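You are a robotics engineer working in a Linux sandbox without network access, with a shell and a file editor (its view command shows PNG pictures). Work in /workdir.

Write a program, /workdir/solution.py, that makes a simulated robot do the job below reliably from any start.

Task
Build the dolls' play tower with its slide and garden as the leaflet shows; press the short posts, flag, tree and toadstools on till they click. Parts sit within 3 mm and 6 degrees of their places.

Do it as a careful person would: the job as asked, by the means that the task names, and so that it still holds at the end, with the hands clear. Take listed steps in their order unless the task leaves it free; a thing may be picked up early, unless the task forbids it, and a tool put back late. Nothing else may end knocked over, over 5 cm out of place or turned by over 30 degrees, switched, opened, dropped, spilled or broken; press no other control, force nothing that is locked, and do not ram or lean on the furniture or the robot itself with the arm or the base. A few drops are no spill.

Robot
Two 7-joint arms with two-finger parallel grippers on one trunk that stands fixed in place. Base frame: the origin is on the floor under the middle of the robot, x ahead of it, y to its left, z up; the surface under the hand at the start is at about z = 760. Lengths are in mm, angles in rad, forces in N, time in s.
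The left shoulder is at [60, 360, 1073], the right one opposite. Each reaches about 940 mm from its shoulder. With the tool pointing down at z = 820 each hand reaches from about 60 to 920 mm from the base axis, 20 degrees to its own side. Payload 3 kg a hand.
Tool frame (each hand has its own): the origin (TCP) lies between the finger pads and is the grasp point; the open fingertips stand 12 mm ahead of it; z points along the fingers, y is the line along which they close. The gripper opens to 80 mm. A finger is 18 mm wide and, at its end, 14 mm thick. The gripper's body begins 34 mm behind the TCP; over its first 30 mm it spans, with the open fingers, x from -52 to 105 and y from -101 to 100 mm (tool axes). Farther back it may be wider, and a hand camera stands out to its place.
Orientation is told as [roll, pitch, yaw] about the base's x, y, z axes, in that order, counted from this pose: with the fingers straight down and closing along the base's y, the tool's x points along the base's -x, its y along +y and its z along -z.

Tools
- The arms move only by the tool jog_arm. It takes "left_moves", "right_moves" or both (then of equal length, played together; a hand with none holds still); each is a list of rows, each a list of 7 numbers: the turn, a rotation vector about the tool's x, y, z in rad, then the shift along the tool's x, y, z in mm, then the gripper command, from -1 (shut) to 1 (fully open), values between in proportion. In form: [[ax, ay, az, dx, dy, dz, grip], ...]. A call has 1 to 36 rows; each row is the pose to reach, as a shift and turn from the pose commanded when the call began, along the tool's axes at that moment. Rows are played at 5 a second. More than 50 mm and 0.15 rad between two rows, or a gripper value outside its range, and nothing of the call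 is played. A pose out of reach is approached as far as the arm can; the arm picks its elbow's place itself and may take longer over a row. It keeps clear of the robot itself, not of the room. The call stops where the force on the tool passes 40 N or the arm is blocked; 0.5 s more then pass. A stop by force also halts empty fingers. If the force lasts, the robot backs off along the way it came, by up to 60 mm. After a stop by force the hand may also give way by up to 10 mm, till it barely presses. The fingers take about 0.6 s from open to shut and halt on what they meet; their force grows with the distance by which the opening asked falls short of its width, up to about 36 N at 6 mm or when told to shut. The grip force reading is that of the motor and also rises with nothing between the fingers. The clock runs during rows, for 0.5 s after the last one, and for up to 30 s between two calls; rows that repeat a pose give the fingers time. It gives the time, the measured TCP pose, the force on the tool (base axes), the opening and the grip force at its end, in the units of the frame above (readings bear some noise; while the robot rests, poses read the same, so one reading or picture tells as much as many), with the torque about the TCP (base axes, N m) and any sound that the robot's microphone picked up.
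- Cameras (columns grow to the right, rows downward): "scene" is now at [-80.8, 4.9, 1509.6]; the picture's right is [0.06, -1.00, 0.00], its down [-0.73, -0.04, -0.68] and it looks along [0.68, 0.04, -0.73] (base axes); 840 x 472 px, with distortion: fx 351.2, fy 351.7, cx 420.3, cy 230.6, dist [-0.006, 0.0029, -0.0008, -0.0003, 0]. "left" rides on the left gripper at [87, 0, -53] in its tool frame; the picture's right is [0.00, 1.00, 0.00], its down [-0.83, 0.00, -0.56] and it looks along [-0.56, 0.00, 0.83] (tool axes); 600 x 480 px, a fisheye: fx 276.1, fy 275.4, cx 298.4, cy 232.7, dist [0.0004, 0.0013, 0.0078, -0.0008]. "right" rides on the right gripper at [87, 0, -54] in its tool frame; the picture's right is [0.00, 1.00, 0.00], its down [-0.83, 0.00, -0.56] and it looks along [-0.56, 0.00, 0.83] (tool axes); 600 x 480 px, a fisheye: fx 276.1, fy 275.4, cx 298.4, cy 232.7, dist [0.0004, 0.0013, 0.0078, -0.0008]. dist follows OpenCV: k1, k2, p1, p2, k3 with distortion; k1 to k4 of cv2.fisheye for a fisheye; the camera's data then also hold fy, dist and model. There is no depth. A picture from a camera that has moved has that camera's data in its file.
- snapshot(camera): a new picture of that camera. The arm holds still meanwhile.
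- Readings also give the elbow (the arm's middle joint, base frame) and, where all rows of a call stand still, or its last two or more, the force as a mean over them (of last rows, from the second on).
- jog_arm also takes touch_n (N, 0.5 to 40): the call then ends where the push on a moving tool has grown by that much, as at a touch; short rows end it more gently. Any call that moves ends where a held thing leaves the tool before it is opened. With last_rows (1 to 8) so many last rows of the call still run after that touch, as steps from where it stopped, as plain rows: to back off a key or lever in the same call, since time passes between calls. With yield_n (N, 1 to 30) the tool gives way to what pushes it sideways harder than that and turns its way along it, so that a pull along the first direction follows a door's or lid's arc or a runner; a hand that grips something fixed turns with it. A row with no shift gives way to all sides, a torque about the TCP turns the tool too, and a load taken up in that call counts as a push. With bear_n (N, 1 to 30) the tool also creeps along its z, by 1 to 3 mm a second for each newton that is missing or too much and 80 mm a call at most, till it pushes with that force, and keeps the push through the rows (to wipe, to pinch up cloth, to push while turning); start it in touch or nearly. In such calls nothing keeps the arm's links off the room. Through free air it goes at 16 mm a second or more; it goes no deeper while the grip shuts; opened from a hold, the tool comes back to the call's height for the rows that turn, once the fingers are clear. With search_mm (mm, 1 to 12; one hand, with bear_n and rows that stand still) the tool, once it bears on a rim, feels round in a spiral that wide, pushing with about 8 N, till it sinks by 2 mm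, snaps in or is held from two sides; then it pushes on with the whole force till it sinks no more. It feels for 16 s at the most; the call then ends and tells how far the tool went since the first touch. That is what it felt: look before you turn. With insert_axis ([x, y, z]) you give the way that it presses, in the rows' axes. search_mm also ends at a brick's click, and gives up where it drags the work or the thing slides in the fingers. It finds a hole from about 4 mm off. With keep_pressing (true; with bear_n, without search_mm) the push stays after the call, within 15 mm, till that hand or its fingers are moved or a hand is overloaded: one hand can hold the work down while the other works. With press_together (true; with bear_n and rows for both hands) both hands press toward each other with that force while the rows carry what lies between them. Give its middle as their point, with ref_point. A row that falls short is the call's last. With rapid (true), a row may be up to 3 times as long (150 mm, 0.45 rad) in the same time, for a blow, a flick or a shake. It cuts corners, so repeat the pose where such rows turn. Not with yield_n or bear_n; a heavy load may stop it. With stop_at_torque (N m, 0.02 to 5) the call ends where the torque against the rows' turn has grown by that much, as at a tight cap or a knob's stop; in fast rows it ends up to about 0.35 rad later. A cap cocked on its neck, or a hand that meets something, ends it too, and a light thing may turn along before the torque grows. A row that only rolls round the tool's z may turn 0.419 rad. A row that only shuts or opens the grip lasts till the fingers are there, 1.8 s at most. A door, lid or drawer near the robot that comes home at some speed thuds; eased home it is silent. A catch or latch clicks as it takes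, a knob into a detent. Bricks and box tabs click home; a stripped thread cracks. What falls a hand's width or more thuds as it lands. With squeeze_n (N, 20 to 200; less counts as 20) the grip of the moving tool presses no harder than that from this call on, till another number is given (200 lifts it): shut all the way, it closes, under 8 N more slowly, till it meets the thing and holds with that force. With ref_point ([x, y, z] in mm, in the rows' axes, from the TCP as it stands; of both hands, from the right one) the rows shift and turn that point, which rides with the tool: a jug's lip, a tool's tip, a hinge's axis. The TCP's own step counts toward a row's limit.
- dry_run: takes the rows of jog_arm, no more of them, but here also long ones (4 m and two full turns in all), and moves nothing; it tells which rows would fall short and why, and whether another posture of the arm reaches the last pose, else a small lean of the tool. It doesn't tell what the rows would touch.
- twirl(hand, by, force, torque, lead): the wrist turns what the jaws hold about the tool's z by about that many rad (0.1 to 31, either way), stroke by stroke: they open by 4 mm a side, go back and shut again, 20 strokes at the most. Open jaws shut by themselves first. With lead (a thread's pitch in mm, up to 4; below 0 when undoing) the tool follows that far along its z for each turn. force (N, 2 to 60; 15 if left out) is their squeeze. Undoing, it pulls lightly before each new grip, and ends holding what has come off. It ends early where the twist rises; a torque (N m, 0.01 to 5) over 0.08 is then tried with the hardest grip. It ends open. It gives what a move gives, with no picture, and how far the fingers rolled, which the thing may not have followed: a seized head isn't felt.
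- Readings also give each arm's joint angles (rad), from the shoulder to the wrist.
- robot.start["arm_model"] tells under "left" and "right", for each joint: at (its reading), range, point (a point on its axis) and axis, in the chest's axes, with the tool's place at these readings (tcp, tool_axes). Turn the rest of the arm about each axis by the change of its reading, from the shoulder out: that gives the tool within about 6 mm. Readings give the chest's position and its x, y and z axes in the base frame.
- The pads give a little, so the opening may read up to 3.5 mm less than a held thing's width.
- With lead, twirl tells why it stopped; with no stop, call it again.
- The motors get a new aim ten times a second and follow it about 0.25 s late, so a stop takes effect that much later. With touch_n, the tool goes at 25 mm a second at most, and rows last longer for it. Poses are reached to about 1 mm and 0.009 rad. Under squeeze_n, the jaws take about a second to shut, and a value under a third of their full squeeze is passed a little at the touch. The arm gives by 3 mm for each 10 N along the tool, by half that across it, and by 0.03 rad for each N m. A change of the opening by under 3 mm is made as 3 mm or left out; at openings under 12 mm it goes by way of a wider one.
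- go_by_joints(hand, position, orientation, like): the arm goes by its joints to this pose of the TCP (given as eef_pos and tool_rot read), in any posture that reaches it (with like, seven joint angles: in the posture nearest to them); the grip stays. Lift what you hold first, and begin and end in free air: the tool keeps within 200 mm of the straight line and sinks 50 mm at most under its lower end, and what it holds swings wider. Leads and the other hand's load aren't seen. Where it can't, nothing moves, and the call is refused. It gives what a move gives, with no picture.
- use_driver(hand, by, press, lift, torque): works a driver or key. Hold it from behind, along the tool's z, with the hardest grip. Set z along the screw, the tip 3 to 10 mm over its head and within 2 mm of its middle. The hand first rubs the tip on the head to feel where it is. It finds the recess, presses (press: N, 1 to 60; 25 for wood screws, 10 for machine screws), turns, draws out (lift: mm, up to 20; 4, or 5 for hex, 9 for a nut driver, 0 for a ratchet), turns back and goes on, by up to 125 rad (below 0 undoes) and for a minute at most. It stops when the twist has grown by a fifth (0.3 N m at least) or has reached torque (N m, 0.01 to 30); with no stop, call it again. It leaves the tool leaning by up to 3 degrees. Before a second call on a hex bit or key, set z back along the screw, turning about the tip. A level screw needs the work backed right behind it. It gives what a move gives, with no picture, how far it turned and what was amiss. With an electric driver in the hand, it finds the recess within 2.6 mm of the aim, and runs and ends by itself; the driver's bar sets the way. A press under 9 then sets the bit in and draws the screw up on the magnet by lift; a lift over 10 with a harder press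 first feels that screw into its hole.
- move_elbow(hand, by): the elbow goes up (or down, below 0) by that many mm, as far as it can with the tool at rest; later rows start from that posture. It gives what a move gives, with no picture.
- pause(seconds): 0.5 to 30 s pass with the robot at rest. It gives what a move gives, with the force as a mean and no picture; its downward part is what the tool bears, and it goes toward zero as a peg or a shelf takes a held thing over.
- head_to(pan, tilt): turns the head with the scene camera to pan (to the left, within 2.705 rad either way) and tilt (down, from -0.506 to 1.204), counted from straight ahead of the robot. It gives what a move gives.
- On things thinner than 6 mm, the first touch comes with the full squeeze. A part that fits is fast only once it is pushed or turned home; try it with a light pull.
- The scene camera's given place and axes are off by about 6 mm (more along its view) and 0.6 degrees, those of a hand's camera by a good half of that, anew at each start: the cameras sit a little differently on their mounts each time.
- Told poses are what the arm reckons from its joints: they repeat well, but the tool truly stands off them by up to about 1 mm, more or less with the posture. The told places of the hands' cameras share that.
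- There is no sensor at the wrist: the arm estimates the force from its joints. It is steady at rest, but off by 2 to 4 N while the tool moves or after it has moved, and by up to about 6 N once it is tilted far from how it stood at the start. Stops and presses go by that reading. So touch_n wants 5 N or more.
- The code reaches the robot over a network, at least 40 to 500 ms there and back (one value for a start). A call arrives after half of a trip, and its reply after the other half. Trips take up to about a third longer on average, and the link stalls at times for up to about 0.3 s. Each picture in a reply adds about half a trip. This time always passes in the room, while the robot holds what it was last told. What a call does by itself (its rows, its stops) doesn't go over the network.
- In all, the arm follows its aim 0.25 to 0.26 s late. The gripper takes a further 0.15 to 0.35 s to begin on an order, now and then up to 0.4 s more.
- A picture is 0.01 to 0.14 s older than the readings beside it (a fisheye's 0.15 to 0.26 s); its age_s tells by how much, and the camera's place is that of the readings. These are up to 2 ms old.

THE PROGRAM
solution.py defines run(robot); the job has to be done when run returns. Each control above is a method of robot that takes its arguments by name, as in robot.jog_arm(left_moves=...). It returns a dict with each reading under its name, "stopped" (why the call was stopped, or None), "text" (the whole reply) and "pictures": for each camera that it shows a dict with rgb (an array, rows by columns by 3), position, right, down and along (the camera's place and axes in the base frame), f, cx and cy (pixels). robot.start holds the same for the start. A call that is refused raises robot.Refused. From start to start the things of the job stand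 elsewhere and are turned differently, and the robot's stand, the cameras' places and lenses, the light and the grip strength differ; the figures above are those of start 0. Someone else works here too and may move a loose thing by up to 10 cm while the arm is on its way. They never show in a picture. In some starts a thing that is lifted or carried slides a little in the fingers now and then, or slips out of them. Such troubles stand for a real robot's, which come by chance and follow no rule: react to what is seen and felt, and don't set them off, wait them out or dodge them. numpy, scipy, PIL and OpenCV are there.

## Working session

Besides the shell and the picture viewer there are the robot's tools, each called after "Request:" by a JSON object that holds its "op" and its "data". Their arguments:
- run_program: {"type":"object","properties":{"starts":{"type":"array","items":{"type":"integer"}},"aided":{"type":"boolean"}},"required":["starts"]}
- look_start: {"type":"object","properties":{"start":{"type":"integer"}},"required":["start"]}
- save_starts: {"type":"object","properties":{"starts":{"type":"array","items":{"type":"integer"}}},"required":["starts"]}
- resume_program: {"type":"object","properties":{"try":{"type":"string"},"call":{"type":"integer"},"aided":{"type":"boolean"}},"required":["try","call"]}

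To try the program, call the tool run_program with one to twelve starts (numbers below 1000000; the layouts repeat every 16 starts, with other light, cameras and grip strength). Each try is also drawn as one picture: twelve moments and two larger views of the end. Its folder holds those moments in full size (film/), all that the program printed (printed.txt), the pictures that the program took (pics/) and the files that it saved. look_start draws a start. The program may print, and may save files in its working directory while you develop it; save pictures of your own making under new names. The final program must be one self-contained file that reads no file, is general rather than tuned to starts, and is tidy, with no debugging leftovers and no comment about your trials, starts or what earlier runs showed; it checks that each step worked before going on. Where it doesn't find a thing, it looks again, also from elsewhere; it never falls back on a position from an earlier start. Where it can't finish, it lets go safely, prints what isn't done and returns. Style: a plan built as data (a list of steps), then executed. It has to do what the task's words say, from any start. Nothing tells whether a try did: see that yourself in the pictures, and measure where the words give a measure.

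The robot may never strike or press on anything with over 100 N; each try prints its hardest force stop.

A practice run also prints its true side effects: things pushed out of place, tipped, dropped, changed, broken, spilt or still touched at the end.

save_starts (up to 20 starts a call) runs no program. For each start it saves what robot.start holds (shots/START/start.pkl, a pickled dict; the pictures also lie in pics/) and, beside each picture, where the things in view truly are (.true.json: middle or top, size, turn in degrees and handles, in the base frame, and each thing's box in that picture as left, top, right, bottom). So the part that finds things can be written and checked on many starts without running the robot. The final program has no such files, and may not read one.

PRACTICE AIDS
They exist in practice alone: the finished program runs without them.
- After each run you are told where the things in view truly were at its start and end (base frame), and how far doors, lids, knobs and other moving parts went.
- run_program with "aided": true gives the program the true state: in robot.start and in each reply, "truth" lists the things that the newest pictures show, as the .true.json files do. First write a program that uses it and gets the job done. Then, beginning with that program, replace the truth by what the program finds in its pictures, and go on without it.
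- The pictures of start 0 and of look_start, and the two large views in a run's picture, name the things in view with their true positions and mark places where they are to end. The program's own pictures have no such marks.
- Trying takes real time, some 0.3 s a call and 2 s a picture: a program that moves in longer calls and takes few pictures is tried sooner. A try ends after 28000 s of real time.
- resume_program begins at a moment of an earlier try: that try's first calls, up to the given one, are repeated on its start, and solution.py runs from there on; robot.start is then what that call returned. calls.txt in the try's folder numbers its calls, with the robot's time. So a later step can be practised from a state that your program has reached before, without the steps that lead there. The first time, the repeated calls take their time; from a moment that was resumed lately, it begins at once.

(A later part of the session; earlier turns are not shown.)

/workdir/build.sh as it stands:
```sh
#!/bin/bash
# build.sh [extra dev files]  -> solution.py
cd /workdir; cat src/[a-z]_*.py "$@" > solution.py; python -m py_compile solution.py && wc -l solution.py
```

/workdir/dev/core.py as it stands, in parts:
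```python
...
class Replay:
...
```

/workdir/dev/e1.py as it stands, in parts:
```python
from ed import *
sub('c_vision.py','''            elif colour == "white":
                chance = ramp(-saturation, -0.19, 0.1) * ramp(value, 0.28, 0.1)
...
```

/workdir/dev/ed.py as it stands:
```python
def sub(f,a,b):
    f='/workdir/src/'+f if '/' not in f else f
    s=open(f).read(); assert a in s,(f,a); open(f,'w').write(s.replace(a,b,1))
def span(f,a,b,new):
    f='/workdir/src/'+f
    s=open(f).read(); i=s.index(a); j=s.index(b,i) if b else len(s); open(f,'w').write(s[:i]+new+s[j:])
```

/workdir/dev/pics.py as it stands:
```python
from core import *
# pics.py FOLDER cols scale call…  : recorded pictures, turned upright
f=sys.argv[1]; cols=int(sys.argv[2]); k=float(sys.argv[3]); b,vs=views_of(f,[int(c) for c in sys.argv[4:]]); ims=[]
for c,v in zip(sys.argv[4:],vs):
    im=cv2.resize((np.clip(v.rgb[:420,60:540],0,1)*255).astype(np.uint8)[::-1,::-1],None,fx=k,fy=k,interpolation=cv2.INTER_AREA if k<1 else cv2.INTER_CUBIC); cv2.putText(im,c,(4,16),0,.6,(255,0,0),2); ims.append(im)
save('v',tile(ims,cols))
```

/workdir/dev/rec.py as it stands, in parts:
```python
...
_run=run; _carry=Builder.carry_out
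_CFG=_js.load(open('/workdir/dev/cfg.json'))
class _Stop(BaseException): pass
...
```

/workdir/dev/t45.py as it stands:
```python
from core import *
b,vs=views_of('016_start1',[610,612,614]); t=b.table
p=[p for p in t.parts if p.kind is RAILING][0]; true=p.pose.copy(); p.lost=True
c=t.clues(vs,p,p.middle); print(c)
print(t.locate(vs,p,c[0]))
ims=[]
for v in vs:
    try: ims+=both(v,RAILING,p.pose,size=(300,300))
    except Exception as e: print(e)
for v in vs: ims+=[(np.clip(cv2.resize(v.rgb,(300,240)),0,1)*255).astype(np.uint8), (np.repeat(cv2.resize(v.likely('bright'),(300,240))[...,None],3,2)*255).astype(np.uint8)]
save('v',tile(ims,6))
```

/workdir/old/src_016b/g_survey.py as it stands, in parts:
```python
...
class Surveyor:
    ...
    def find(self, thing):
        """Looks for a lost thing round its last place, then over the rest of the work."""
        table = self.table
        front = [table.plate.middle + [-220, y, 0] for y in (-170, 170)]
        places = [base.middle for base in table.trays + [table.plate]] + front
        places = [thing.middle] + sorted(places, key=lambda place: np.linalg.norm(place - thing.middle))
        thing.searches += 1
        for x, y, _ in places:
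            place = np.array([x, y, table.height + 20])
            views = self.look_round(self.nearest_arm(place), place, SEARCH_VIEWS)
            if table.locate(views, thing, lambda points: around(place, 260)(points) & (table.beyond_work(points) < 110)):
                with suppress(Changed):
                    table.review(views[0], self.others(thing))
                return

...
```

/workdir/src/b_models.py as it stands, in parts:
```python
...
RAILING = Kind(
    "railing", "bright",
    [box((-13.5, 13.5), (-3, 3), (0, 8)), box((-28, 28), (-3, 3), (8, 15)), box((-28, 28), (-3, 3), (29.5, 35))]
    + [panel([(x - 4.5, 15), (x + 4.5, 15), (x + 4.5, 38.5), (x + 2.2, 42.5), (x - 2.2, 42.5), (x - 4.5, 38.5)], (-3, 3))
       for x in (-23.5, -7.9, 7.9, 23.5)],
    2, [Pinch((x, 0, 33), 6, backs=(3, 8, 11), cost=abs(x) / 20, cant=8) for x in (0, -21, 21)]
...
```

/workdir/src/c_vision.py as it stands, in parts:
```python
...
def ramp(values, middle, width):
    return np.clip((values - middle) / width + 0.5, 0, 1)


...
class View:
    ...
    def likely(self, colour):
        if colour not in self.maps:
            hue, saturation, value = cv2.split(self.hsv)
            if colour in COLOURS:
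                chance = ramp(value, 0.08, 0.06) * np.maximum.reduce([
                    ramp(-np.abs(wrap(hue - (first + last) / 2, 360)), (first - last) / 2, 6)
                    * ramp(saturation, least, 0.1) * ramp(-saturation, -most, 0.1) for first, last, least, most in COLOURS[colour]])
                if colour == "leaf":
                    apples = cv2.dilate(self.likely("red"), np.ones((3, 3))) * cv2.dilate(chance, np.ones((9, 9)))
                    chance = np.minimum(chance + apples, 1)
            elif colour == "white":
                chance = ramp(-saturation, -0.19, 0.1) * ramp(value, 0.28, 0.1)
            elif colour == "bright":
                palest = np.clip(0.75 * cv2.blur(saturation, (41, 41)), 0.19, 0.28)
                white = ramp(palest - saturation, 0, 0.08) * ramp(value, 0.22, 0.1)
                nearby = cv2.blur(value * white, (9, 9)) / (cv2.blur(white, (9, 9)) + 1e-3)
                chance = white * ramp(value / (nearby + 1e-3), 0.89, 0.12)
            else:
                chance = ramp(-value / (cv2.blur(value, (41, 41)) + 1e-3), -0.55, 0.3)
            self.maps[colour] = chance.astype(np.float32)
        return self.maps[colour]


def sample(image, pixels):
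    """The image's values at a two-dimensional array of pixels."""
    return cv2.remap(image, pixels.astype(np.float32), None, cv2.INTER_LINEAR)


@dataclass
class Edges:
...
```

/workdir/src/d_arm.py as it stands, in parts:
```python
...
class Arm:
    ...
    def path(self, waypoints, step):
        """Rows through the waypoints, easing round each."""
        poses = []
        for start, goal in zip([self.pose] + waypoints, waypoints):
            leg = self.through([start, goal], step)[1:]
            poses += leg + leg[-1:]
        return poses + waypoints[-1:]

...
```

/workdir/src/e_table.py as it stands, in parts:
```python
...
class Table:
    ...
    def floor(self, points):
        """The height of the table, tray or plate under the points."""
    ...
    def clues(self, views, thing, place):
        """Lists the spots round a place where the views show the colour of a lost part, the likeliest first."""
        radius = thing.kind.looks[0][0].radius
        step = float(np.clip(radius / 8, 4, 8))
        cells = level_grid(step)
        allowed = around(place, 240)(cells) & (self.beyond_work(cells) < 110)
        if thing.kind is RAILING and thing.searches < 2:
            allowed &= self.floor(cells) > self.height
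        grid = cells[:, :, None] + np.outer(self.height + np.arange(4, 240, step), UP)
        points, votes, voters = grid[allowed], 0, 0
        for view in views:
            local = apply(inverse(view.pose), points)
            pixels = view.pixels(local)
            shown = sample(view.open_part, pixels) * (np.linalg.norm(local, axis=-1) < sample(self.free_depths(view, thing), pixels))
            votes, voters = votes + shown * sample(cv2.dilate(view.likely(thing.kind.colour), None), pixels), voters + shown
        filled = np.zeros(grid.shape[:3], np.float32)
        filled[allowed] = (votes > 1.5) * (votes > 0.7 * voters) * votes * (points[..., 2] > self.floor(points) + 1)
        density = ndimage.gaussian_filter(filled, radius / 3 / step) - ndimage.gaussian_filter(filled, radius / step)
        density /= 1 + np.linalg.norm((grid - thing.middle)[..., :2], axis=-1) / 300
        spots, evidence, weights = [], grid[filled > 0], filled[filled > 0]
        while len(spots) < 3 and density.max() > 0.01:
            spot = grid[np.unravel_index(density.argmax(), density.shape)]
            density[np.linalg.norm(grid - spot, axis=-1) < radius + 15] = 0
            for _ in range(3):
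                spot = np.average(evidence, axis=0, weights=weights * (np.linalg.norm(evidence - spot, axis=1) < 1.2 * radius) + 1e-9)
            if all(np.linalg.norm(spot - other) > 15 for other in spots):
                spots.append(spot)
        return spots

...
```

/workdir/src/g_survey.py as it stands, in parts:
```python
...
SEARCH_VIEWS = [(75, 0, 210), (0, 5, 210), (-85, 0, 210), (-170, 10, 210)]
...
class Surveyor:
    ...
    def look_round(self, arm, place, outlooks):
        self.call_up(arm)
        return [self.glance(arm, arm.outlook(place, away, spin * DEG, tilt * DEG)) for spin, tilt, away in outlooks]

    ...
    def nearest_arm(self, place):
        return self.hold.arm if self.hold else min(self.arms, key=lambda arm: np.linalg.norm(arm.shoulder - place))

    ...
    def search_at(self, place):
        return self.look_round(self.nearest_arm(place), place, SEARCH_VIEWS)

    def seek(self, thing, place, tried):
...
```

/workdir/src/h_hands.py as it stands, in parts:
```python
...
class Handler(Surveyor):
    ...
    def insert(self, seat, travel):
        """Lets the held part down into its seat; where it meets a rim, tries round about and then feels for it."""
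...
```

View /workdir/pics/v.png

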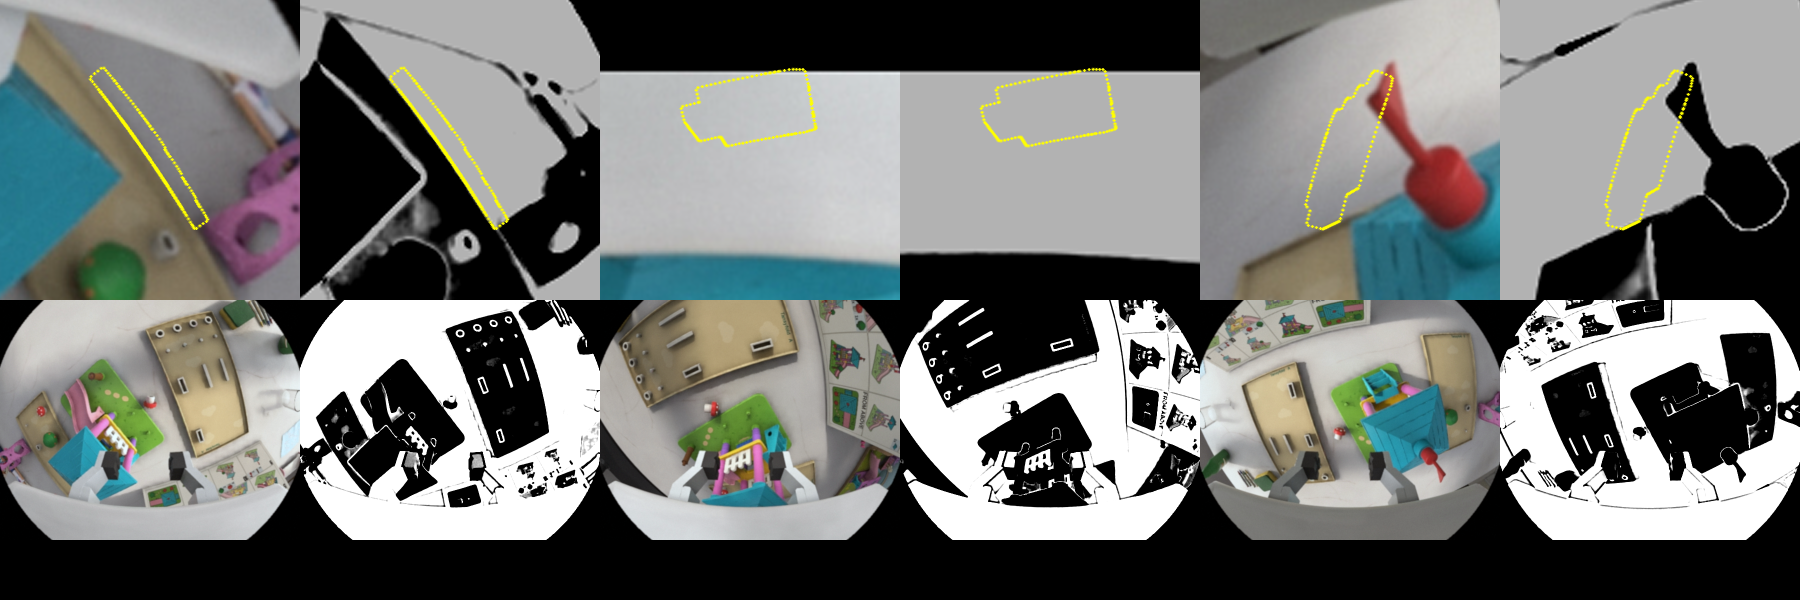

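```bash
cd /workdir; cat > /tmp/e2.py <<'EOF'
import sys; sys.path.insert(0,'/workdir/dev')
from ed import *
sub('e_table.py','''        if thing.kind is RAILING and thing.searches < 2:
            allowed &= self.floor(cells) > self.height
''','')
sub('c_vision.py','''        return self.maps[colour]

''','''        return self.maps[colour]

    def single_out_white(self):
        """From now on, white counts only on narrow things that are lighter than what lies round them."""
        grey = cv2.GaussianBlur(self.rgb.min(2), (0, 0), 0.7)
        lighter = cv2.morphologyEx(grey, cv2.MORPH_TOPHAT, np.ones((27, 27))) / (grey + 1e-3)
        self.maps["bright"] = self.likely("bright") * ramp(lighter, 0.12, 0.08)

''')
sub('g_survey.py','''        return self.look_round(self.nearest_arm(place), place, SEARCH_VIEWS)
''','''        views = self.look_round(self.nearest_arm(place), place, SEARCH_VIEWS)
        for view in views:
            view.single_out_white()
        return views
''')
EOF
python /tmp/e2.py; cd dev; sed -i 's/^p=\[p for p/[v.single_out_white() for v in vs]\np=[p for p/' t45.py; sed -i 's/^print(t.locate(vs,p,c\[0\]))/print(true[:3,3],any(t.locate(vs,p,x) for x in c))/' t45.py; python t45.py
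```

```text
[array([695.36, 108.21, 785.99]), array([718.47,   8.14, 856.05]), array([879.48, 155.3 , 900.25])]
locate railing [695. 108. 786.] | 29 [679. 113. 793.] 108 0.36 0.71 | 28 [695. 129. 760.] 83 0.37 0.71 | 26 [681.  92. 773.] 92 0.35 0.78
locate railing [718.   8. 856.] | 191 [719.   6. 826.] 0 0.81 0.87 | 145 [720.   6. 826.] 1 0.80 0.84 | 42 [694.   0. 859.] 104 0.53 0.82
[716.67   4.11 826.  ] True
```

```bash
cd /workdir; cat dev/cfg.json; ./build.sh dev/rec.py; python -m pyflakes solution.py 2>/dev/null | head
```

```text
{}
2389 solution.py
```

Request:
{"op": "run_program", "data": {"starts": [1,25,18,19,22,24], "aided": true}}

```text
start 1: the program ran to its end; ended at 1602 s after 642 calls; force stops 0; side effects: none; picture: runs/017_start1/film.png
truly, at the start (base frame, mm): tower lawn plate middle [692.0, -23.0, 770.0], turned -167.0 degrees; toy sandpit middle [757.0, -304.0, 773.0], turned -88.0 degrees; tall post middle [597.0, 305.0, 808.0], turned -91.0 degrees; tall post middle [597.0, 261.0, 808.0], turned -91.0 degrees; tall post middle [596.0, 217.0, 808.0], turned -91.0 degrees; tall post middle [596.0, 173.0, 808.0], turned -91.0 degrees; tower deck middle [685.0, 268.0, 776.0], turned -91.0 degrees; slide chute middle [846.0, -257.0, 804.0], turned -88.0 degrees; toy ladder middle [754.0, -214.0, 804.0], turned 92.0 degrees; toy railing middle [684.0, 174.0, 787.0], turned -1.0 degrees; toy railing middle [822.0, 172.0, 787.0], turned -1.0 degrees; tower roof middle [823.0, 264.0, 794.0], turned -91.0 degrees; short post middle [552.0, 306.0, 804.0], turned -91.0 degrees; short post middle [552.0, 262.0, 804.0], turned -91.0 degrees; short post middle [551.0, 218.0, 804.0], turned -91.0 degrees; short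 post middle [551.0, 174.0, 804.0], turned -91.0 degrees
truly, at the end (base frame, mm): tower lawn plate middle [698.0, -29.0, 770.0], turned -166.0 degrees; toy sandpit middle [740.0, -42.0, 777.0], turned -166.0 degrees; tall post middle [710.0, -89.0, 878.0], turned -166.0 degrees; tall post middle [691.0, -12.0, 878.0], turned -166.0 degrees; tall post middle [769.0, 7.0, 878.0], turned -62.0 degrees; tall post middle [788.0, -71.0, 878.0], turned -75.0 degrees; tower deck middle [739.0, -41.0, 829.0], turned 104.0 degrees; slide chute middle [641.0, -65.0, 808.0], turned -166.0 degrees; toy ladder middle [800.0, -27.0, 808.0], turned 14.0 degrees; toy railing middle [729.0, 1.0, 847.0], turned -166.0 degrees; toy railing middle [749.0, -82.0, 847.0], turned 14.0 degrees; tower roof middle [739.0, -41.0, 944.0], turned -166.0 degrees; short post middle [710.0, -90.0, 809.0], turned -63.0 degrees; short post middle [691.0, -12.0, 809.0], turned -62.0 degrees; short post middle [788.0, -71.0, 809.0], turned -107.0 degrees; short post middle [769.0, 7.0, 809.0], turned -152.0 degrees
short post 1: not where it was: railing
crown: the crown does not sit in its place
The play tower is built.
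calls 642 real s 1807 cpu s 91

start 25: the program ran to its end; ended at 2268 s after 867 calls; force stops 0; side effects: none; picture: runs/017_start25/film.png
truly, at the start (base frame, mm): tower lawn plate middle [619.0, -10.0, 770.0], turned -167.0 degrees; toy sandpit middle [811.0, -303.0, 773.0], turned -89.0 degrees; tall post middle [648.0, 310.0, 808.0], turned -90.0 degrees; tall post middle [648.0, 266.0, 808.0], turned -90.0 degrees; tall post middle [648.0, 222.0, 808.0], turned -90.0 degrees; tall post middle [647.0, 178.0, 808.0], turned -90.0 degrees; tower deck middle [736.0, 273.0, 776.0], turned -90.0 degrees; slide chute middle [900.0, -258.0, 804.0], turned -89.0 degrees; toy ladder middle [810.0, -213.0, 804.0], turned 91.0 degrees; toy railing middle [735.0, 179.0, 787.0], turned 0.0 degrees; toy railing middle [873.0, 178.0, 787.0], turned 0.0 degrees; tower roof middle [874.0, 270.0, 794.0], turned -90.0 degrees; short post middle [603.0, 310.0, 804.0], turned -90.0 degrees; short post middle [603.0, 266.0, 804.0], turned -90.0 degrees; short post middle [603.0, 222.0, 804.0], turned -90.0 degrees; short post middle [602.0, 178.0, 804.0], turned -90.0 degrees
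truly, at the end (base frame, mm): tower lawn plate middle [611.0, -5.0, 770.0], turned -159.0 degrees; toy sandpit middle [654.0, -11.0, 777.0], turned 111.0 degrees; tall post middle [602.0, 11.0, 878.0], turned 153.0 degrees; tall post middle [632.0, -64.0, 878.0], turned 30.0 degrees; tall post middle [677.0, 40.0, 878.0], turned -52.0 degrees; tall post middle [706.0, -34.0, 878.0], turned -71.0 degrees; tower deck middle [654.0, -12.0, 829.0], turned 111.0 degrees; slide chute middle [560.0, -49.0, 808.0], turned -159.0 degrees; toy ladder middle [712.0, 11.0, 808.0], turned 21.0 degrees; toy railing middle [639.0, 28.0, 847.0], turned -159.0 degrees; toy railing middle [670.0, -51.0, 847.0], turned 21.0 degrees; tower roof middle [654.0, -12.0, 944.0], turned -159.0 degrees; short post middle [632.0, -64.0, 809.0], turned -94.0 degrees; short post middle [602.0, 11.0, 809.0], turned 21.0 degrees; short post middle [706.0, -34.0, 809.0], turned -99.0 degrees; short post middle [677.0, 40.0, 809.0], turned 50.0 degrees
ladder: not where it was: plate
tall post 3: the tall post does not sit in its place
toadstool 1: not where it was: plate
toadstool 1: not where it was: plate
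toadstool 1: not where it was: plate
toadstool 1: not where it was: plate
toadstool 1: not where it was: plate
toadstool 1: not where it was: plate
toadstool 1: not where it was: plate
toadstool 1: not where it was: plate
toadstool 1: not where it was: plate
toadstool 1: not where it was: plate
toadstool 1: not where it was: plate
toadstool 1: not where it was: plate
toadstool 1: not where it was: plate
toadstool 1: not where it was: plate
toadstool 1: not where it was: plate
toadstool 1: not where it was: plate
Stopped: toadstool 1 did not work
Not done: toadstool 1, toadstool 2, crown
calls 867 real s 2420 cpu s 217

start 18: the program ran to its end; ended at 1250 s after 552 calls; force stops 0; side effects: none; picture: runs/017_start18/film.png
truly, at the start (base frame, mm): tower lawn plate middle [557.0, 105.0, 770.0], turned 161.0 degrees; toy sandpit middle [772.0, -177.0, 773.0], turned -87.0 degrees; tall post middle [600.0, 404.0, 808.0], turned -90.0 degrees; tall post middle [600.0, 360.0, 808.0], turned -90.0 degrees; tall post middle [600.0, 316.0, 808.0], turned -90.0 degrees; tall post middle [600.0, 272.0, 808.0], turned -90.0 degrees; tower deck middle [688.0, 368.0, 776.0], turned -90.0 degrees; slide chute middle [859.0, -128.0, 804.0], turned -87.0 degrees; toy ladder middle [767.0, -87.0, 804.0], turned 93.0 degrees; toy railing middle [688.0, 274.0, 787.0], turned 0.0 degrees; toy railing middle [826.0, 274.0, 787.0], turned 0.0 degrees; tower roof middle [826.0, 366.0, 794.0], turned -90.0 degrees; short post middle [555.0, 404.0, 804.0], turned -90.0 degrees; short post middle [555.0, 360.0, 804.0], turned -90.0 degrees; short post middle [555.0, 316.0, 804.0], turned -90.0 degrees; short post middle [555.0, 272.0, 804.0], turned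 -90.0 degrees
truly, at the end (base frame, mm): tower lawn plate middle [550.0, 102.0, 770.0], turned 162.0 degrees; toy sandpit middle [579.0, 70.0, 777.0], turned 162.0 degrees; tall post middle [528.0, 44.0, 878.0], turned -177.0 degrees; tall post middle [553.0, 120.0, 878.0], turned -79.0 degrees; tall post middle [604.0, 19.0, 878.0], turned -78.0 degrees; tall post middle [629.0, 95.0, 878.0], turned -93.0 degrees; tower deck middle [579.0, 70.0, 829.0], turned 72.0 degrees; slide chute middle [483.0, 101.0, 808.0], turned 162.0 degrees; toy ladder middle [640.0, 50.0, 808.0], turned -18.0 degrees; toy railing middle [593.0, 110.0, 847.0], turned 162.0 degrees; toy railing middle [567.0, 29.0, 847.0], turned -18.0 degrees; tower roof middle [578.0, 69.0, 944.0], turned 162.0 degrees; short post middle [528.0, 44.0, 809.0], turned 119.0 degrees; short post middle [604.0, 19.0, 809.0], turned 42.0 degrees; toy flag middle [572.0, 71.0, 985.0], turned 164.0 degrees; toy tree trunk middle [479.0, 180.0, 802.0], turned -45.0 degrees
The play tower is built.
calls 552 real s 1464 cpu s 90

start 19: the program ran to its end; ended at 1166 s after 562 calls; force stops 0; side effects: none; picture: runs/017_start19/film.png
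truly, at the start (base frame, mm): tower lawn plate middle [706.0, -9.0, 770.0], turned -24.0 degrees; toy sandpit middle [766.0, -303.0, 773.0], turned -88.0 degrees; tall post middle [621.0, 301.0, 808.0], turned -90.0 degrees; tall post middle [621.0, 257.0, 808.0], turned -90.0 degrees; tall post middle [621.0, 213.0, 808.0], turned -90.0 degrees; tall post middle [621.0, 169.0, 808.0], turned -90.0 degrees; tower deck middle [709.0, 265.0, 776.0], turned -90.0 degrees; slide chute middle [854.0, -255.0, 804.0], turned -88.0 degrees; toy ladder middle [762.0, -213.0, 804.0], turned 92.0 degrees; toy railing middle [709.0, 171.0, 787.0], turned 0.0 degrees; toy railing middle [847.0, 170.0, 787.0], turned 0.0 degrees; tower roof middle [847.0, 262.0, 794.0], turned -90.0 degrees; short post middle [576.0, 301.0, 804.0], turned -90.0 degrees; short post middle [576.0, 257.0, 804.0], turned -90.0 degrees; short post middle [576.0, 213.0, 804.0], turned -90.0 degrees; short post middle [576.0, 169.0, 804.0], turned -90.0 degrees
truly, at the end (base frame, mm): tower lawn plate middle [703.0, -11.0, 770.0], turned -24.0 degrees; toy sandpit middle [677.0, 25.0, 777.0], turned -115.0 degrees; tall post middle [729.0, 45.0, 878.0], turned -175.0 degrees; tall post middle [697.0, -28.0, 878.0], turned 141.0 degrees; tall post middle [656.0, 77.0, 878.0], turned -52.0 degrees; tall post middle [624.0, 4.0, 878.0], turned -82.0 degrees; tower deck middle [677.0, 25.0, 829.0], turned 66.0 degrees; slide chute middle [768.0, -18.0, 808.0], turned -25.0 degrees; toy ladder middle [619.0, 50.0, 808.0], turned 156.0 degrees; toy railing middle [659.0, -14.0, 847.0], turned 156.0 degrees; toy railing middle [694.0, 64.0, 847.0], turned -24.0 degrees; tower roof middle [676.0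, 25.0, 944.0], turned -114.0 degrees; short post middle [697.0, -28.0, 809.0], turned -144.0 degrees; short post middle [656.0, 77.0, 809.0], turned -84.0 degrees; short post middle [624.0, 4.0, 809.0], turned -99.0 degrees; toy flag middle [683.0, 22.0, 985.0], turned -22.0 degrees
short post 2: not where it was: railing
The play tower is built.
calls 562 real s 1399 cpu s 93

start 22: the program ran to its end; ended at 1490 s after 683 calls; force stops 0; side effects: none; picture: runs/017_start22/film.png
truly, at the start (base frame, mm): tower lawn plate middle [613.0, 36.0, 770.0], turned -91.0 degrees; toy sandpit middle [755.0, -252.0, 773.0], turned -90.0 degrees; tall post middle [600.0, 348.0, 808.0], turned -91.0 degrees; tall post middle [599.0, 304.0, 808.0], turned -91.0 degrees; tall post middle [599.0, 260.0, 808.0], turned -91.0 degrees; tall post middle [598.0, 216.0, 808.0], turned -91.0 degrees; tower deck middle [687.0, 311.0, 776.0], turned -91.0 degrees; slide chute middle [845.0, -208.0, 804.0], turned -90.0 degrees; toy ladder middle [755.0, -162.0, 804.0], turned 90.0 degrees; toy railing middle [686.0, 217.0, 787.0], turned -1.0 degrees; toy railing middle [824.0, 215.0, 787.0], turned -1.0 degrees; tower roof middle [825.0, 307.0, 794.0], turned -91.0 degrees; short post middle [555.0, 349.0, 804.0], turned -91.0 degrees; short post middle [554.0, 305.0, 804.0], turned -91.0 degrees; short post middle [554.0, 261.0, 804.0], turned -91.0 degrees; short post middle [553.0, 217.0, 804.0], turned -91.0 degrees
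truly, at the end (base frame, mm): tower lawn plate middle [606.0, 30.0, 770.0], turned -89.0 degrees; toy sandpit middle [627.0, 68.0, 777.0], turned 91.0 degrees; tall post middle [667.0, 29.0, 878.0], turned -167.0 degrees; tall post middle [588.0, 27.0, 878.0], turned 179.0 degrees; tall post middle [586.0, 107.0, 878.0], turned -74.0 degrees; tower deck middle [627.0, 68.0, 829.0], turned 91.0 degrees; slide chute middle [629.0, -33.0, 808.0], turned -89.0 degrees; toy ladder middle [626.0, 131.0, 808.0], turned 91.0 degrees; toy railing middle [669.0, 68.0, 847.0], turned -89.0 degrees; toy railing middle [584.0, 68.0, 847.0], turned -89.0 degrees; tower roof middle [627.0, 69.0, 944.0], turned -179.0 degrees; short post middle [588.0, 28.0, 809.0], turned -90.0 degrees; short post middle [586.0, 108.0, 809.0], turned -90.0 degrees; toy flag middle [627.0, 62.0, 985.0], turned -89.0 degrees; toy tree trunk middle [555.0, -63.0, 802.0], turned 17.0 degrees; toy tree top middle [555.0, -63.0, 850.0], turned -120.0 degrees
The play tower is built.
calls 683 real s 1723 cpu s 89

start 24: the program ran to its end; ended at 1350 s after 628 calls; force stops 0; side effects: none; picture: runs/017_start24/film.png
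truly, at the start (base frame, mm): tower lawn plate middle [697.0, 87.0, 770.0], turned 177.0 degrees; toy sandpit middle [767.0, -191.0, 773.0], turned -94.0 degrees; tall post middle [598.0, 397.0, 808.0], turned -90.0 degrees; tall post middle [598.0, 353.0, 808.0], turned -90.0 degrees; tall post middle [598.0, 309.0, 808.0], turned -90.0 degrees; tall post middle [598.0, 265.0, 808.0], turned -90.0 degrees; tower deck middle [686.0, 361.0, 776.0], turned -90.0 degrees; slide chute middle [859.0, -153.0, 804.0], turned -94.0 degrees; toy ladder middle [773.0, -101.0, 804.0], turned 86.0 degrees; toy railing middle [686.0, 267.0, 787.0], turned 0.0 degrees; toy railing middle [824.0, 268.0, 787.0], turned 0.0 degrees; tower roof middle [824.0, 360.0, 794.0], turned -90.0 degrees; short post middle [553.0, 397.0, 804.0], turned -90.0 degrees; short post middle [553.0, 353.0, 804.0], turned -90.0 degrees; short post middle [553.0, 309.0, 804.0], turned -90.0 degrees; short post middle [553.0, 265.0, 804.0], turned -90.0 degrees
truly, at the end (base frame, mm): tower lawn plate middle [703.0, 87.0, 770.0], turned 179.0 degrees; toy sandpit middle [740.0, 65.0, 777.0], turned -1.0 degrees; tall post middle [700.0, 25.0, 878.0], turned -166.0 degrees; tall post middle [701.0, 105.0, 878.0], turned -151.0 degrees; tall post middle [781.0, 104.0, 878.0], turned -45.0 degrees; tall post middle [780.0, 24.0, 878.0], turned -135.0 degrees; tower deck middle [741.0, 65.0, 829.0], turned 89.0 degrees; slide chute middle [640.0, 66.0, 808.0], turned 179.0 degrees; toy ladder middle [804.0, 63.0, 808.0], turned -1.0 degrees; toy railing middle [742.0, 108.0, 847.0], turned 179.0 degrees; toy railing middle [740.0, 22.0, 847.0], turned -1.0 degrees; tower roof middle [741.0, 65.0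, 944.0], turned 179.0 degrees; short post middle [701.0, 105.0, 809.0], turned -76.0 degrees; short post middle [700.0, 25.0, 809.0], turned 138.0 degrees; short post middle [780.0, 24.0, 809.0], turned -121.0 degrees; short post middle [781.0, 104.0, 809.0], turned -135.0 degrees
short post 4: stopped in row 16 (left hand): the held thing left the tool; the commanded pose is now the measured one
The play tower is built.
calls 628 real s 1554 cpu s 87
```

```bash
cd /workdir; grep -n "state toadstool 1" -A 32 runs/017_start25/trace.txt | cut -c1-220; echo; grep -n "state ladder" -A 12 runs/017_start25/trace.txt | cut -c1-220; echo; grep -n "state tall post 3" -A 45 runs/017_start25/trace.txt | cut -c1-220
```

```text
417:[636] state toadstool 1
418-[636] == toadstool toadstool 1 left 24 24 (0, 0, 18) 4.7
419-[639] unsure plate 0.0 0.0 112 8
420-[639] TROUBLE not where it was: plate
421-[650] still there plate
422-[650] == toadstool toadstool 1 left 24 24 (0, 0, 18) 4.7
423-[654] unsure plate 0.0 0.0 117 8
424-[654] TROUBLE not where it was: plate
425-[665] still there plate
426-[665] == toadstool toadstool 1 left 24 24 (0, 0, 18) 4.7
427-[669] unsure plate 0.0 0.0 88 8
428-[669] TROUBLE not where it was: plate
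429-[680] still there plate
430-[680] == toadstool toadstool 1 left 24 24 (0, 0, 18) 4.7
431-[684] unsure plate 0.0 0.0 111 8
432-[684] TROUBLE not where it was: plate
433-[695] still there plate
434-[695] == toadstool toadstool 1 left 24 24 (0, 0, 18) 4.7
435-[699] unsure plate 0.0 0.0 102 8
436-[699] TROUBLE not where it was: plate
437-[710] still there plate
438-[710] == toadstool toadstool 1 left 24 24 (0, 0, 18) 4.7
439-[714] unsure plate 0.0 0.0 104 8
440-[714] TROUBLE not where it was: plate
441-[725] still there plate
442-[725] == toadstool toadstool 1 left 24 24 (0, 0, 18) 4.7
443-[729] unsure plate 0.0 0.0 119 8
444-[729] TROUBLE not where it was: plate
445-[740] still there plate
446-[740] == toadstool toadstool 1 left 24 24 (0, 0, 18) 4.7
447-[744] unsure plate 0.0 0.0 110 8
448-[744] TROUBLE not where it was: plate
449-[755] still there plate

124:[203] state ladder
125-[203] == ladder ladder right 0 0 (-2, 0, 58) 0.6
126-[208] part [ 0.34 -0.36 -0.57 -0.    0.   -0.  ] 0.95 0.98 741
127-[213] hold [-0.7  0.3  0.7] [-0.4 -0.8  0.3] 0.71 0.89 447 
128-[213] plate [-0.02  0.03 -0.01] [-0.    0.   -0.01] 0.82 213
129-[213] host [-1.5  -2.21 -0.5 ] [ 0.06  0.07 -0.09] 0.83 569
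130-[213] off [ 0.22  1.48 56.82] 1.5
131-[215] hold [-0.6  0.3  0.1] [-0.2 -0.   0. ] 0.58 0.86 219 [-1.5  0.6 -0.2] [0.3 3.2 0.4] 0.67 0.87 248 SLID
132-[215] plate [ 0.27 -0.24  0.18] [ 0.01 -0.   -0.02] 0.85 376
133-[215] host [-1.88 -2.24 -0.54] [-0.04  0.08 -0.17] 0.8 945
134-[215] off [-5.12  0.16 20.66] 3.9
135-[217] hold [-0.2 -0.   0. ] [0.1 0.2 0.2] 0.70 0.88 235 
136-[217] unsure plate 0.76 0.15 138 4

260:[383] state tall post 3
261-[383] == tall post tall post 3 left 0 0 (0, 0, 62) 0.1
262-[387] part [ 0.1   0.02 -0.05  0.   -0.   -0.03] 0.91 1.0 402
263-[392] hold [-1.  -0.1 -1.5] [-0.   0.1 -0. ] 0.76 0.94 195 [ 0.2 -0.1 -3.1] [ 0.   0.1 -0. ] 0.92 1.00 240 SLID
264-[392] plate [ 0.08  1.32 -0.32] [-0.03  0.01  0.29] 0.92 598
265-[392] host [ 0.06  0.17 -0.03] [-0.01  0.03 -0.19] 0.88 125
266-[392] off [-2.06 -0.53 59.91] 0.0
267-[394] hold [ 0.1 -0.  -0.1] [-0. -0. -0.] 0.98 1.00 237 
268-[394] plate [-0.09 -0.44 -0.41] [-0.03 -0.   -0.05] 0.93 1254
269-[394] host [-0.04  0.35  0.01] [-0.02  0.04 -0.1 ] 0.86 243
270-[394] off [-0.38  0.47 28.1 ] 0.1
271-[396] hold [ 0.1 -0.  -0. ] [-0.  0. -0.] 0.95 1.00 231 
272-[396] plate [-0.03  0.11 -0.37] [-0.03 -0.02  0.08] 0.94 1300
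273-[396] host [-0.08  0.51  0.12] [ 0.    0.05 -0.21] 0.85 254
274-[396] off [-0.38  0.49 18.4 ] 0.1
275-[399] lined [-0.25  0.29 17.91] 0.2
276-[400] sunk [-0.05  0.29 -0.39] [ 1.8 -0.8  3.4]
277-[406] plate [ 0.88  2.76 -0.52] [-0.04  0.   -0.48] 0.91 1174
278-[406] placed tall post 3 [0.72 1.38 4.33] [-1.35  0.92  0.19] 0.42 0.72 136 plate [616.33  -7.02 760.  ]
279-[412] plate [ 0.13  0.   -0.58] [-0.04 -0.03  0.08] 0.81 1447
280-[412] placed tall post 3 [ 0.08 -0.22 -2.95] [-0.12  0.19  0.01] 0.08 0.37 33 plate [616.47  -7.03 760.  ]
281-[412] TROUBLE the tall post does not sit in its place
282-[433] locate tall post [572. -37. 830.] | 28 [544. -65. 794.] 61 0.38 0.83 | 21 [534. -67. 817.] 91 0.27 0.66 | 18 [621. -48. 839.] 120 0.31 0.80
283-[442] locate tall post [550. -43. 812.] | 26 [506. -74. 765.] 50 0.33 0.75 | 20 [577. -58. 815.] 122 0.29 0.85 | 19 [588. -56. 791.] 91 0.26 0.62
284-[452] locate tall post [551.  27. 780.] | 816 [594.   8. 777.] 91 0.86 0.98 | 815 [594.   8. 777.] 91 0.86 0.98 | 811 [594.   8. 777.] 91 0.86 0.98
285-[452] == tall post tall post 3 left 0 0 (0, 0, 62) 0.3
286-[457] part [-0.09  0.11 -0.03 -0.    0.   -0.01] 0.84 0.97 374
287-[462] hold [0.  0.1 0.6] [-0.1  0.2 -0. ] 0.82 1.00 219 
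288-[462] plate [ 0.41 -0.11 -0.18] [-0.02  0.   -0.12] 0.94 563
289-[462] host [ 0.25  0.08 -0.01] [ 0.01  0.04 -0.08] 0.83 138
290-[462] off [-0.79  1.   65.  ] 0.7
291-[464] hold [-0.  -0.   0.6] [ 0.1  0.4 -0. ] 0.95 1.00 238 
292-[464] plate [-0.13 -0.17 -0.2 ] [-0.03 -0.01 -0.02] 0.94 1159
293-[464] host [-0.04  0.44  0.09] [ 0.01  0.04 -0.12] 0.81 271
294-[464] off [ 0.18  1.01 28.67] 0.5
295-[466] hold [-0.  -0.   0.5] [ 0.1  0.4 -0.1] 0.92 1.00 223 
296-[466] plate [-0.11  0.22 -0.28] [-0.01 -0.03  0.04] 0.94 1211
297-[466] host [-0.18  0.62  0.17] [ 0.02  0.06 -0.24] 0.74 265
298-[466] off [-0.12  0.03 17.66] 0.1
299-[466] lined [-0.12  0.03 17.66] 0.1
300-[467] sunk [ 0.33 -0.8  11.59] [-0.1  0.3  1.3]
301-[470] sunk [ 0.13 -0.2  -0.31] [ 0.1 -0.1  1.7]
302-[476] plate [-0.14 -0.23 -0.19] [-0.02 -0.01  0.03] 0.92 1122
303-[476] placed tall post 3 [-0.97  0.27  0.49] [-0.25 -0.2  -0.09] 0.88 0.97 342 plate [616.5   -7.32 760.  ]
304-[476] state tall post 4
305-[476] == tall post tall post 4 left 27 64 (0, 0, 45) 7.5
```

View /workdir/runs/017_start25/film.png

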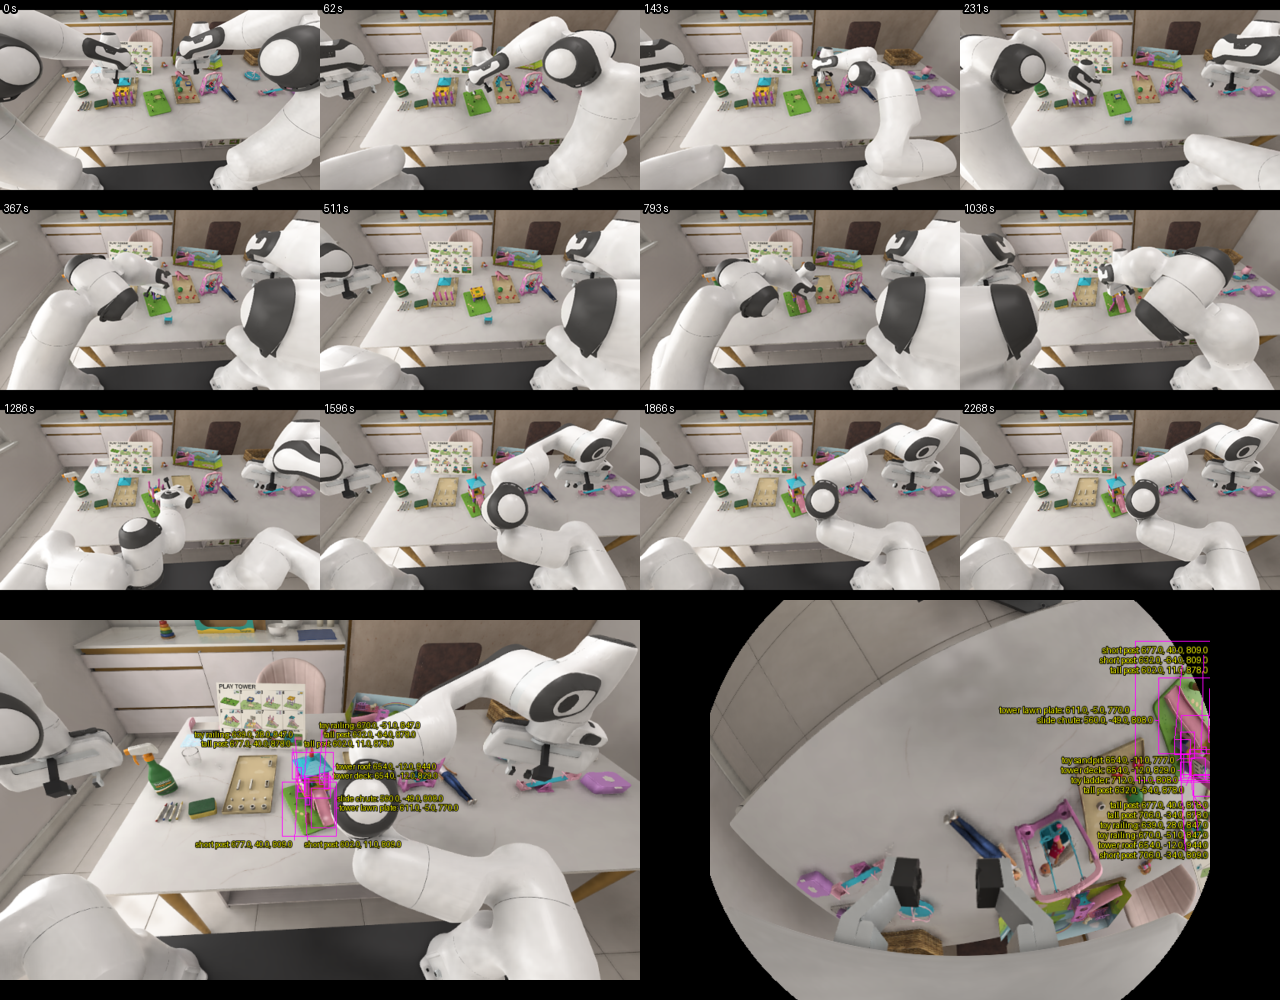

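```bash
cd /workdir/dev; cat > elb.py <<'EOF'
from core import *
R=Replay(sys.argv[1]); lo,hi=int(sys.argv[2]),int(sys.argv[3]); ev=int(sys.argv[4]) if len(sys.argv)>4 else 1
last=None
for n,(nm,k,r) in enumerate(R.log,1):
    if not lo<=n<=hi or nm=='snapshot' or isinstance(r,tuple): continue
    a='left' if 'left_moves' in k or k.get('hand')=='left' else 'right'
    if ev>1 and a==last and n%ev: continue
    last=a
    print(n,round(r['clock']),a,len(k.get(a+'_moves',[])),np.round(r[a+'_eef_pos']),'el',np.round(r[a+'_elbow']),np.array(r[a+'_joint angles']),np.array(r[a+'_ft_force']).round(0),(r['stopped'] or '')[:30],r.get('heard') or '')
EOF
python elb.py 017_start25 396 413; python elb.py 017_start25 470 660 6; python pics.py 017_start25 4 0.6 402 404 406 639 
```

```text
397 936 left 5 [611.   5. 921.] el [ 257.  257. 1313.] [ 0.42  0.49  0.17  1.79 -0.1   0.87  0.08] [1. 0. 1.]  
398 938 left 5 [610.   7. 921.] el [ 255.  258. 1314.] [ 0.42  0.49  0.17  1.8  -0.11  0.85  0.09] [ 2. -1.  1.]  
399 939 left 5 [610.   7. 920.] el [ 256.  258. 1313.] [ 0.41  0.49  0.17  1.79 -0.1   0.86  0.08] [2. 2. 0.]  
400 944 left 26 [610.   7. 902.] el [ 262.  255. 1307.] [ 0.42  0.52  0.17  1.8  -0.11  0.83  0.09] [ 2. -1.  3.] stopped in row 20 (left hand): 
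401 946 left 9 [610.   7. 902.] el [ 262.  255. 1307.] [ 0.42  0.52  0.17  1.8  -0.11  0.83  0.09] [ 2. -1.  2.] stopped in row 6 (left hand):  
402 947 left 2 [610.   7. 902.] el [ 262.  255. 1307.] [ 0.42  0.52  0.17  1.8  -0.11  0.83  0.09] [ 1. -2.  1.]  
403 950 left 5 [610.   7. 946.] el [ 248.  262. 1322.] [ 0.41  0.45  0.18  1.78 -0.1   0.92  0.08] [ 0.  0. -1.]  
405 955 left 16 [610.   8. 966.] el [ 253.  277. 1323.] [ 0.26  0.46  0.38  1.75 -0.3   1.   -1.27] [ 1. -0. -0.]  
407 959 left 16 [601.  11. 965.] el [ 236.  268. 1332.] [ 0.4   0.4   0.19  1.81 -0.1   0.94  0.07] [ 1. -0.  2.]  
409 963 left 16 [610.   9. 965.] el [ 254.  279. 1323.] [ 0.25  0.46  0.39  1.75 -0.3   0.99 -1.29] [ 1. -0. -0.]  
411 968 left 16 [611.   5. 965.] el [ 264.  311. 1323.] [-0.    0.48  0.65  1.82 -0.39  0.88 -2.72] [0. 0. 0.]  
413 969 left 2 [611.   5. 965.] el [ 264.  311. 1323.] [-0.    0.48  0.65  1.82 -0.39  0.88 -2.72] [0. 0. 0.]  
470 1118 left 12 [611.   9. 898.] el [ 179.  125. 1266.] [-1.79 -0.77  2.22  1.77  0.73  0.98 -0.68] [ 0. -0.  2.] stopped in row 9 (left hand):  
486 1158 left 6 [620. -72. 906.] el [  67.   39. 1132.] [-1.35 -1.29  1.94  1.77 -0.08  0.56 -1.47] [ 3. -2.  0.]  
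492 1166 left 26 [621. -72. 893.] el [  67.   36. 1116.] [-1.35 -1.34  1.94  1.76 -0.09  0.56 -1.42] [3. 0. 0.] stopped in row 6 (left hand):  
498 1177 left 5 [623. -72. 894.] el [  68.   37. 1118.] [-1.35 -1.33  1.94  1.76 -0.1   0.56 -1.42] [ 3.  0. -1.]  
504 1190 left 5 [619. -74. 895.] el [  65.   37. 1121.] [-1.35 -1.32  1.94  1.76 -0.11  0.56 -1.42] [ 3. -0. -1.]  
510 1203 left 5 [621. -75. 898.] el [  68.   37. 1123.] [-1.35 -1.32  1.94  1.75 -0.12  0.56 -1.41] [ 4.  1. 16.]  
516 1213 left 5 [620. -72. 896.] el [  66.   37. 1123.] [-1.35 -1.32  1.94  1.77 -0.12  0.56 -1.4 ] [ 7. -1.  5.]  
522 1224 left 5 [624. -71. 895.] el [  71.   38. 1124.] [-1.36 -1.31  1.95  1.76 -0.13  0.56 -1.41] [ 2. -1. -1.]  
528 1237 left 6 [623. -71. 896.] el [  71.   38. 1127.] [-1.36 -1.3   1.96  1.76 -0.14  0.56 -1.4 ] [ 4. -1. -1.]  
534 1247 left 30 [620. -75. 895.] el [  71.   38. 1127.] [-1.36 -1.3   1.96  1.75 -0.15  0.57 -1.4 ] [ 4. -2.  1.] stopped in row 7 (left hand):  
540 1258 left 5 [618. -72. 895.] el [  68.   38. 1129.] [-1.36 -1.29  1.96  1.77 -0.15  0.56 -1.4 ] [4. 0. 0.]  
546 1286 left 2 [624. -66. 879.] el [  75.   37. 1120.] [-1.38 -1.32  1.97  1.76 -0.17  0.55 -1.35] [-4. -0.  8.]  
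552 1300 left 27 [626. -69. 965.] el [ 202.  107. 1222.] [-1.83 -0.95  2.11  1.31  0.77  1.4  -0.34] [2. 0. 0.]  
558 1313 left 10 [872. 271. 816.] el [ 356.  225. 1099.] [-2.5  -1.34  2.19  1.07  1.12  0.91 -0.29] [2. 2. 2.]  
570 1337 left 11 [653.  -7. 966.] el [ 185.  143. 1283.] [-1.82 -0.71  2.18  1.72  0.96  0.94 -1.22] [ 2. -1.  2.] stopped in row 6 (left hand):  
576 1354 left 34 [ 381.  518. 1102.] el [ -98.  543. 1293.] [-2.54  0.99  2.31  2.53 -0.67  1.45  0.62] [-0. -1.  1.]  
577 1359 right 19 [ 716. -291.  914.] el [ 267. -215. 1280.] [-2.29 -0.69  2.31  1.77  0.46  0.9   1.17] [-1.  0.  2.]  
582 1368 right 2 [ 720. -304.  810.] el [ 305. -207. 1226.] [-2.4  -0.88  2.43  1.74  0.59  0.76  1.1 ] [ 1. -1.  3.]  
588 1381 right 3 [507.  10. 828.] el [ 160. -156. 1307.] [-1.83 -0.55  2.57  2.18  0.63  0.42 -0.37] [ 2. -0.  3.]  
594 1393 right 18 [506.   9. 815.] el [ 155. -141. 1296.] [-1.78 -0.6   2.53  2.16  0.76  0.42 -0.46] [-0. -2.  4.] stopped in row 12 (right hand) 
606 1422 right 10 [ 636. -309.  779.] el [ 256. -135. 1206.] [-2.06 -0.99  2.17  2.    1.    0.78  1.11] [ 2. -0.  4.]  
612 1440 right 5 [ 655.  -11. 1003.] el [ 238. -174. 1274.] [-2.13 -0.7   2.45  1.36  0.45  1.38 -3.21] [ 1. -2. -0.]  
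618 1448 right 22 [658. -13. 988.] el [ 240. -170. 1268.] [-2.13 -0.72  2.44  1.37  0.46  1.36 -3.21] [1. 0. 2.] stopped in row 9 (right hand): 
624 1460 right 22 [660. -13. 988.] el [ 243. -168. 1264.] [-2.13 -0.74  2.43  1.34  0.47  1.38 -3.21] [-0. -1.  3.] stopped in row 9 (right hand): 
630 1472 right 1 [655. -14. 981.] el [ 238. -167. 1267.] [-2.1  -0.73  2.42  1.39  0.48  1.35 -3.23] [-1.  0.  2.]  
638 1503 left 29 [ 603. -227.  887.] el [ 183.   84. 1198.] [-1.83 -0.97  2.5   1.39  0.81  0.59 -0.38] [ 3.  0. -1.]  
642 1512 left 29 [ 379.  520. 1100.] el [ -99.  553. 1283.] [-2.51  1.03  2.29  2.53 -0.7   1.47  0.65] [ 2. -1. -1.]  
643 1517 right 22 [ 592.   14. 1000.] el [ 119.  -65. 1200.] [-1.49 -1.15  1.6   1.67  1.16  1.5   0.75] [-1. -2.  1.]  
653 1554 left 29 [ 605. -226.  887.] el [ 187.   87. 1199.] [-1.84 -0.96  2.52  1.4   0.79  0.58 -0.36] [3. 0. 1.]  
658 1567 right 22 [590.  16. 997.] el [ 119.  -48. 1149.] [-1.5  -1.36  1.45  1.66  1.35  1.67  0.71] [ 0. -1.  2.]  
660 1571 right 14 [ 590.  -17. 1002.] el [ 132.  -58. 1175.] [-1.53 -1.26  1.51  1.65  1.2   1.68 -0.64] [ 1. -0.  0.]  
```

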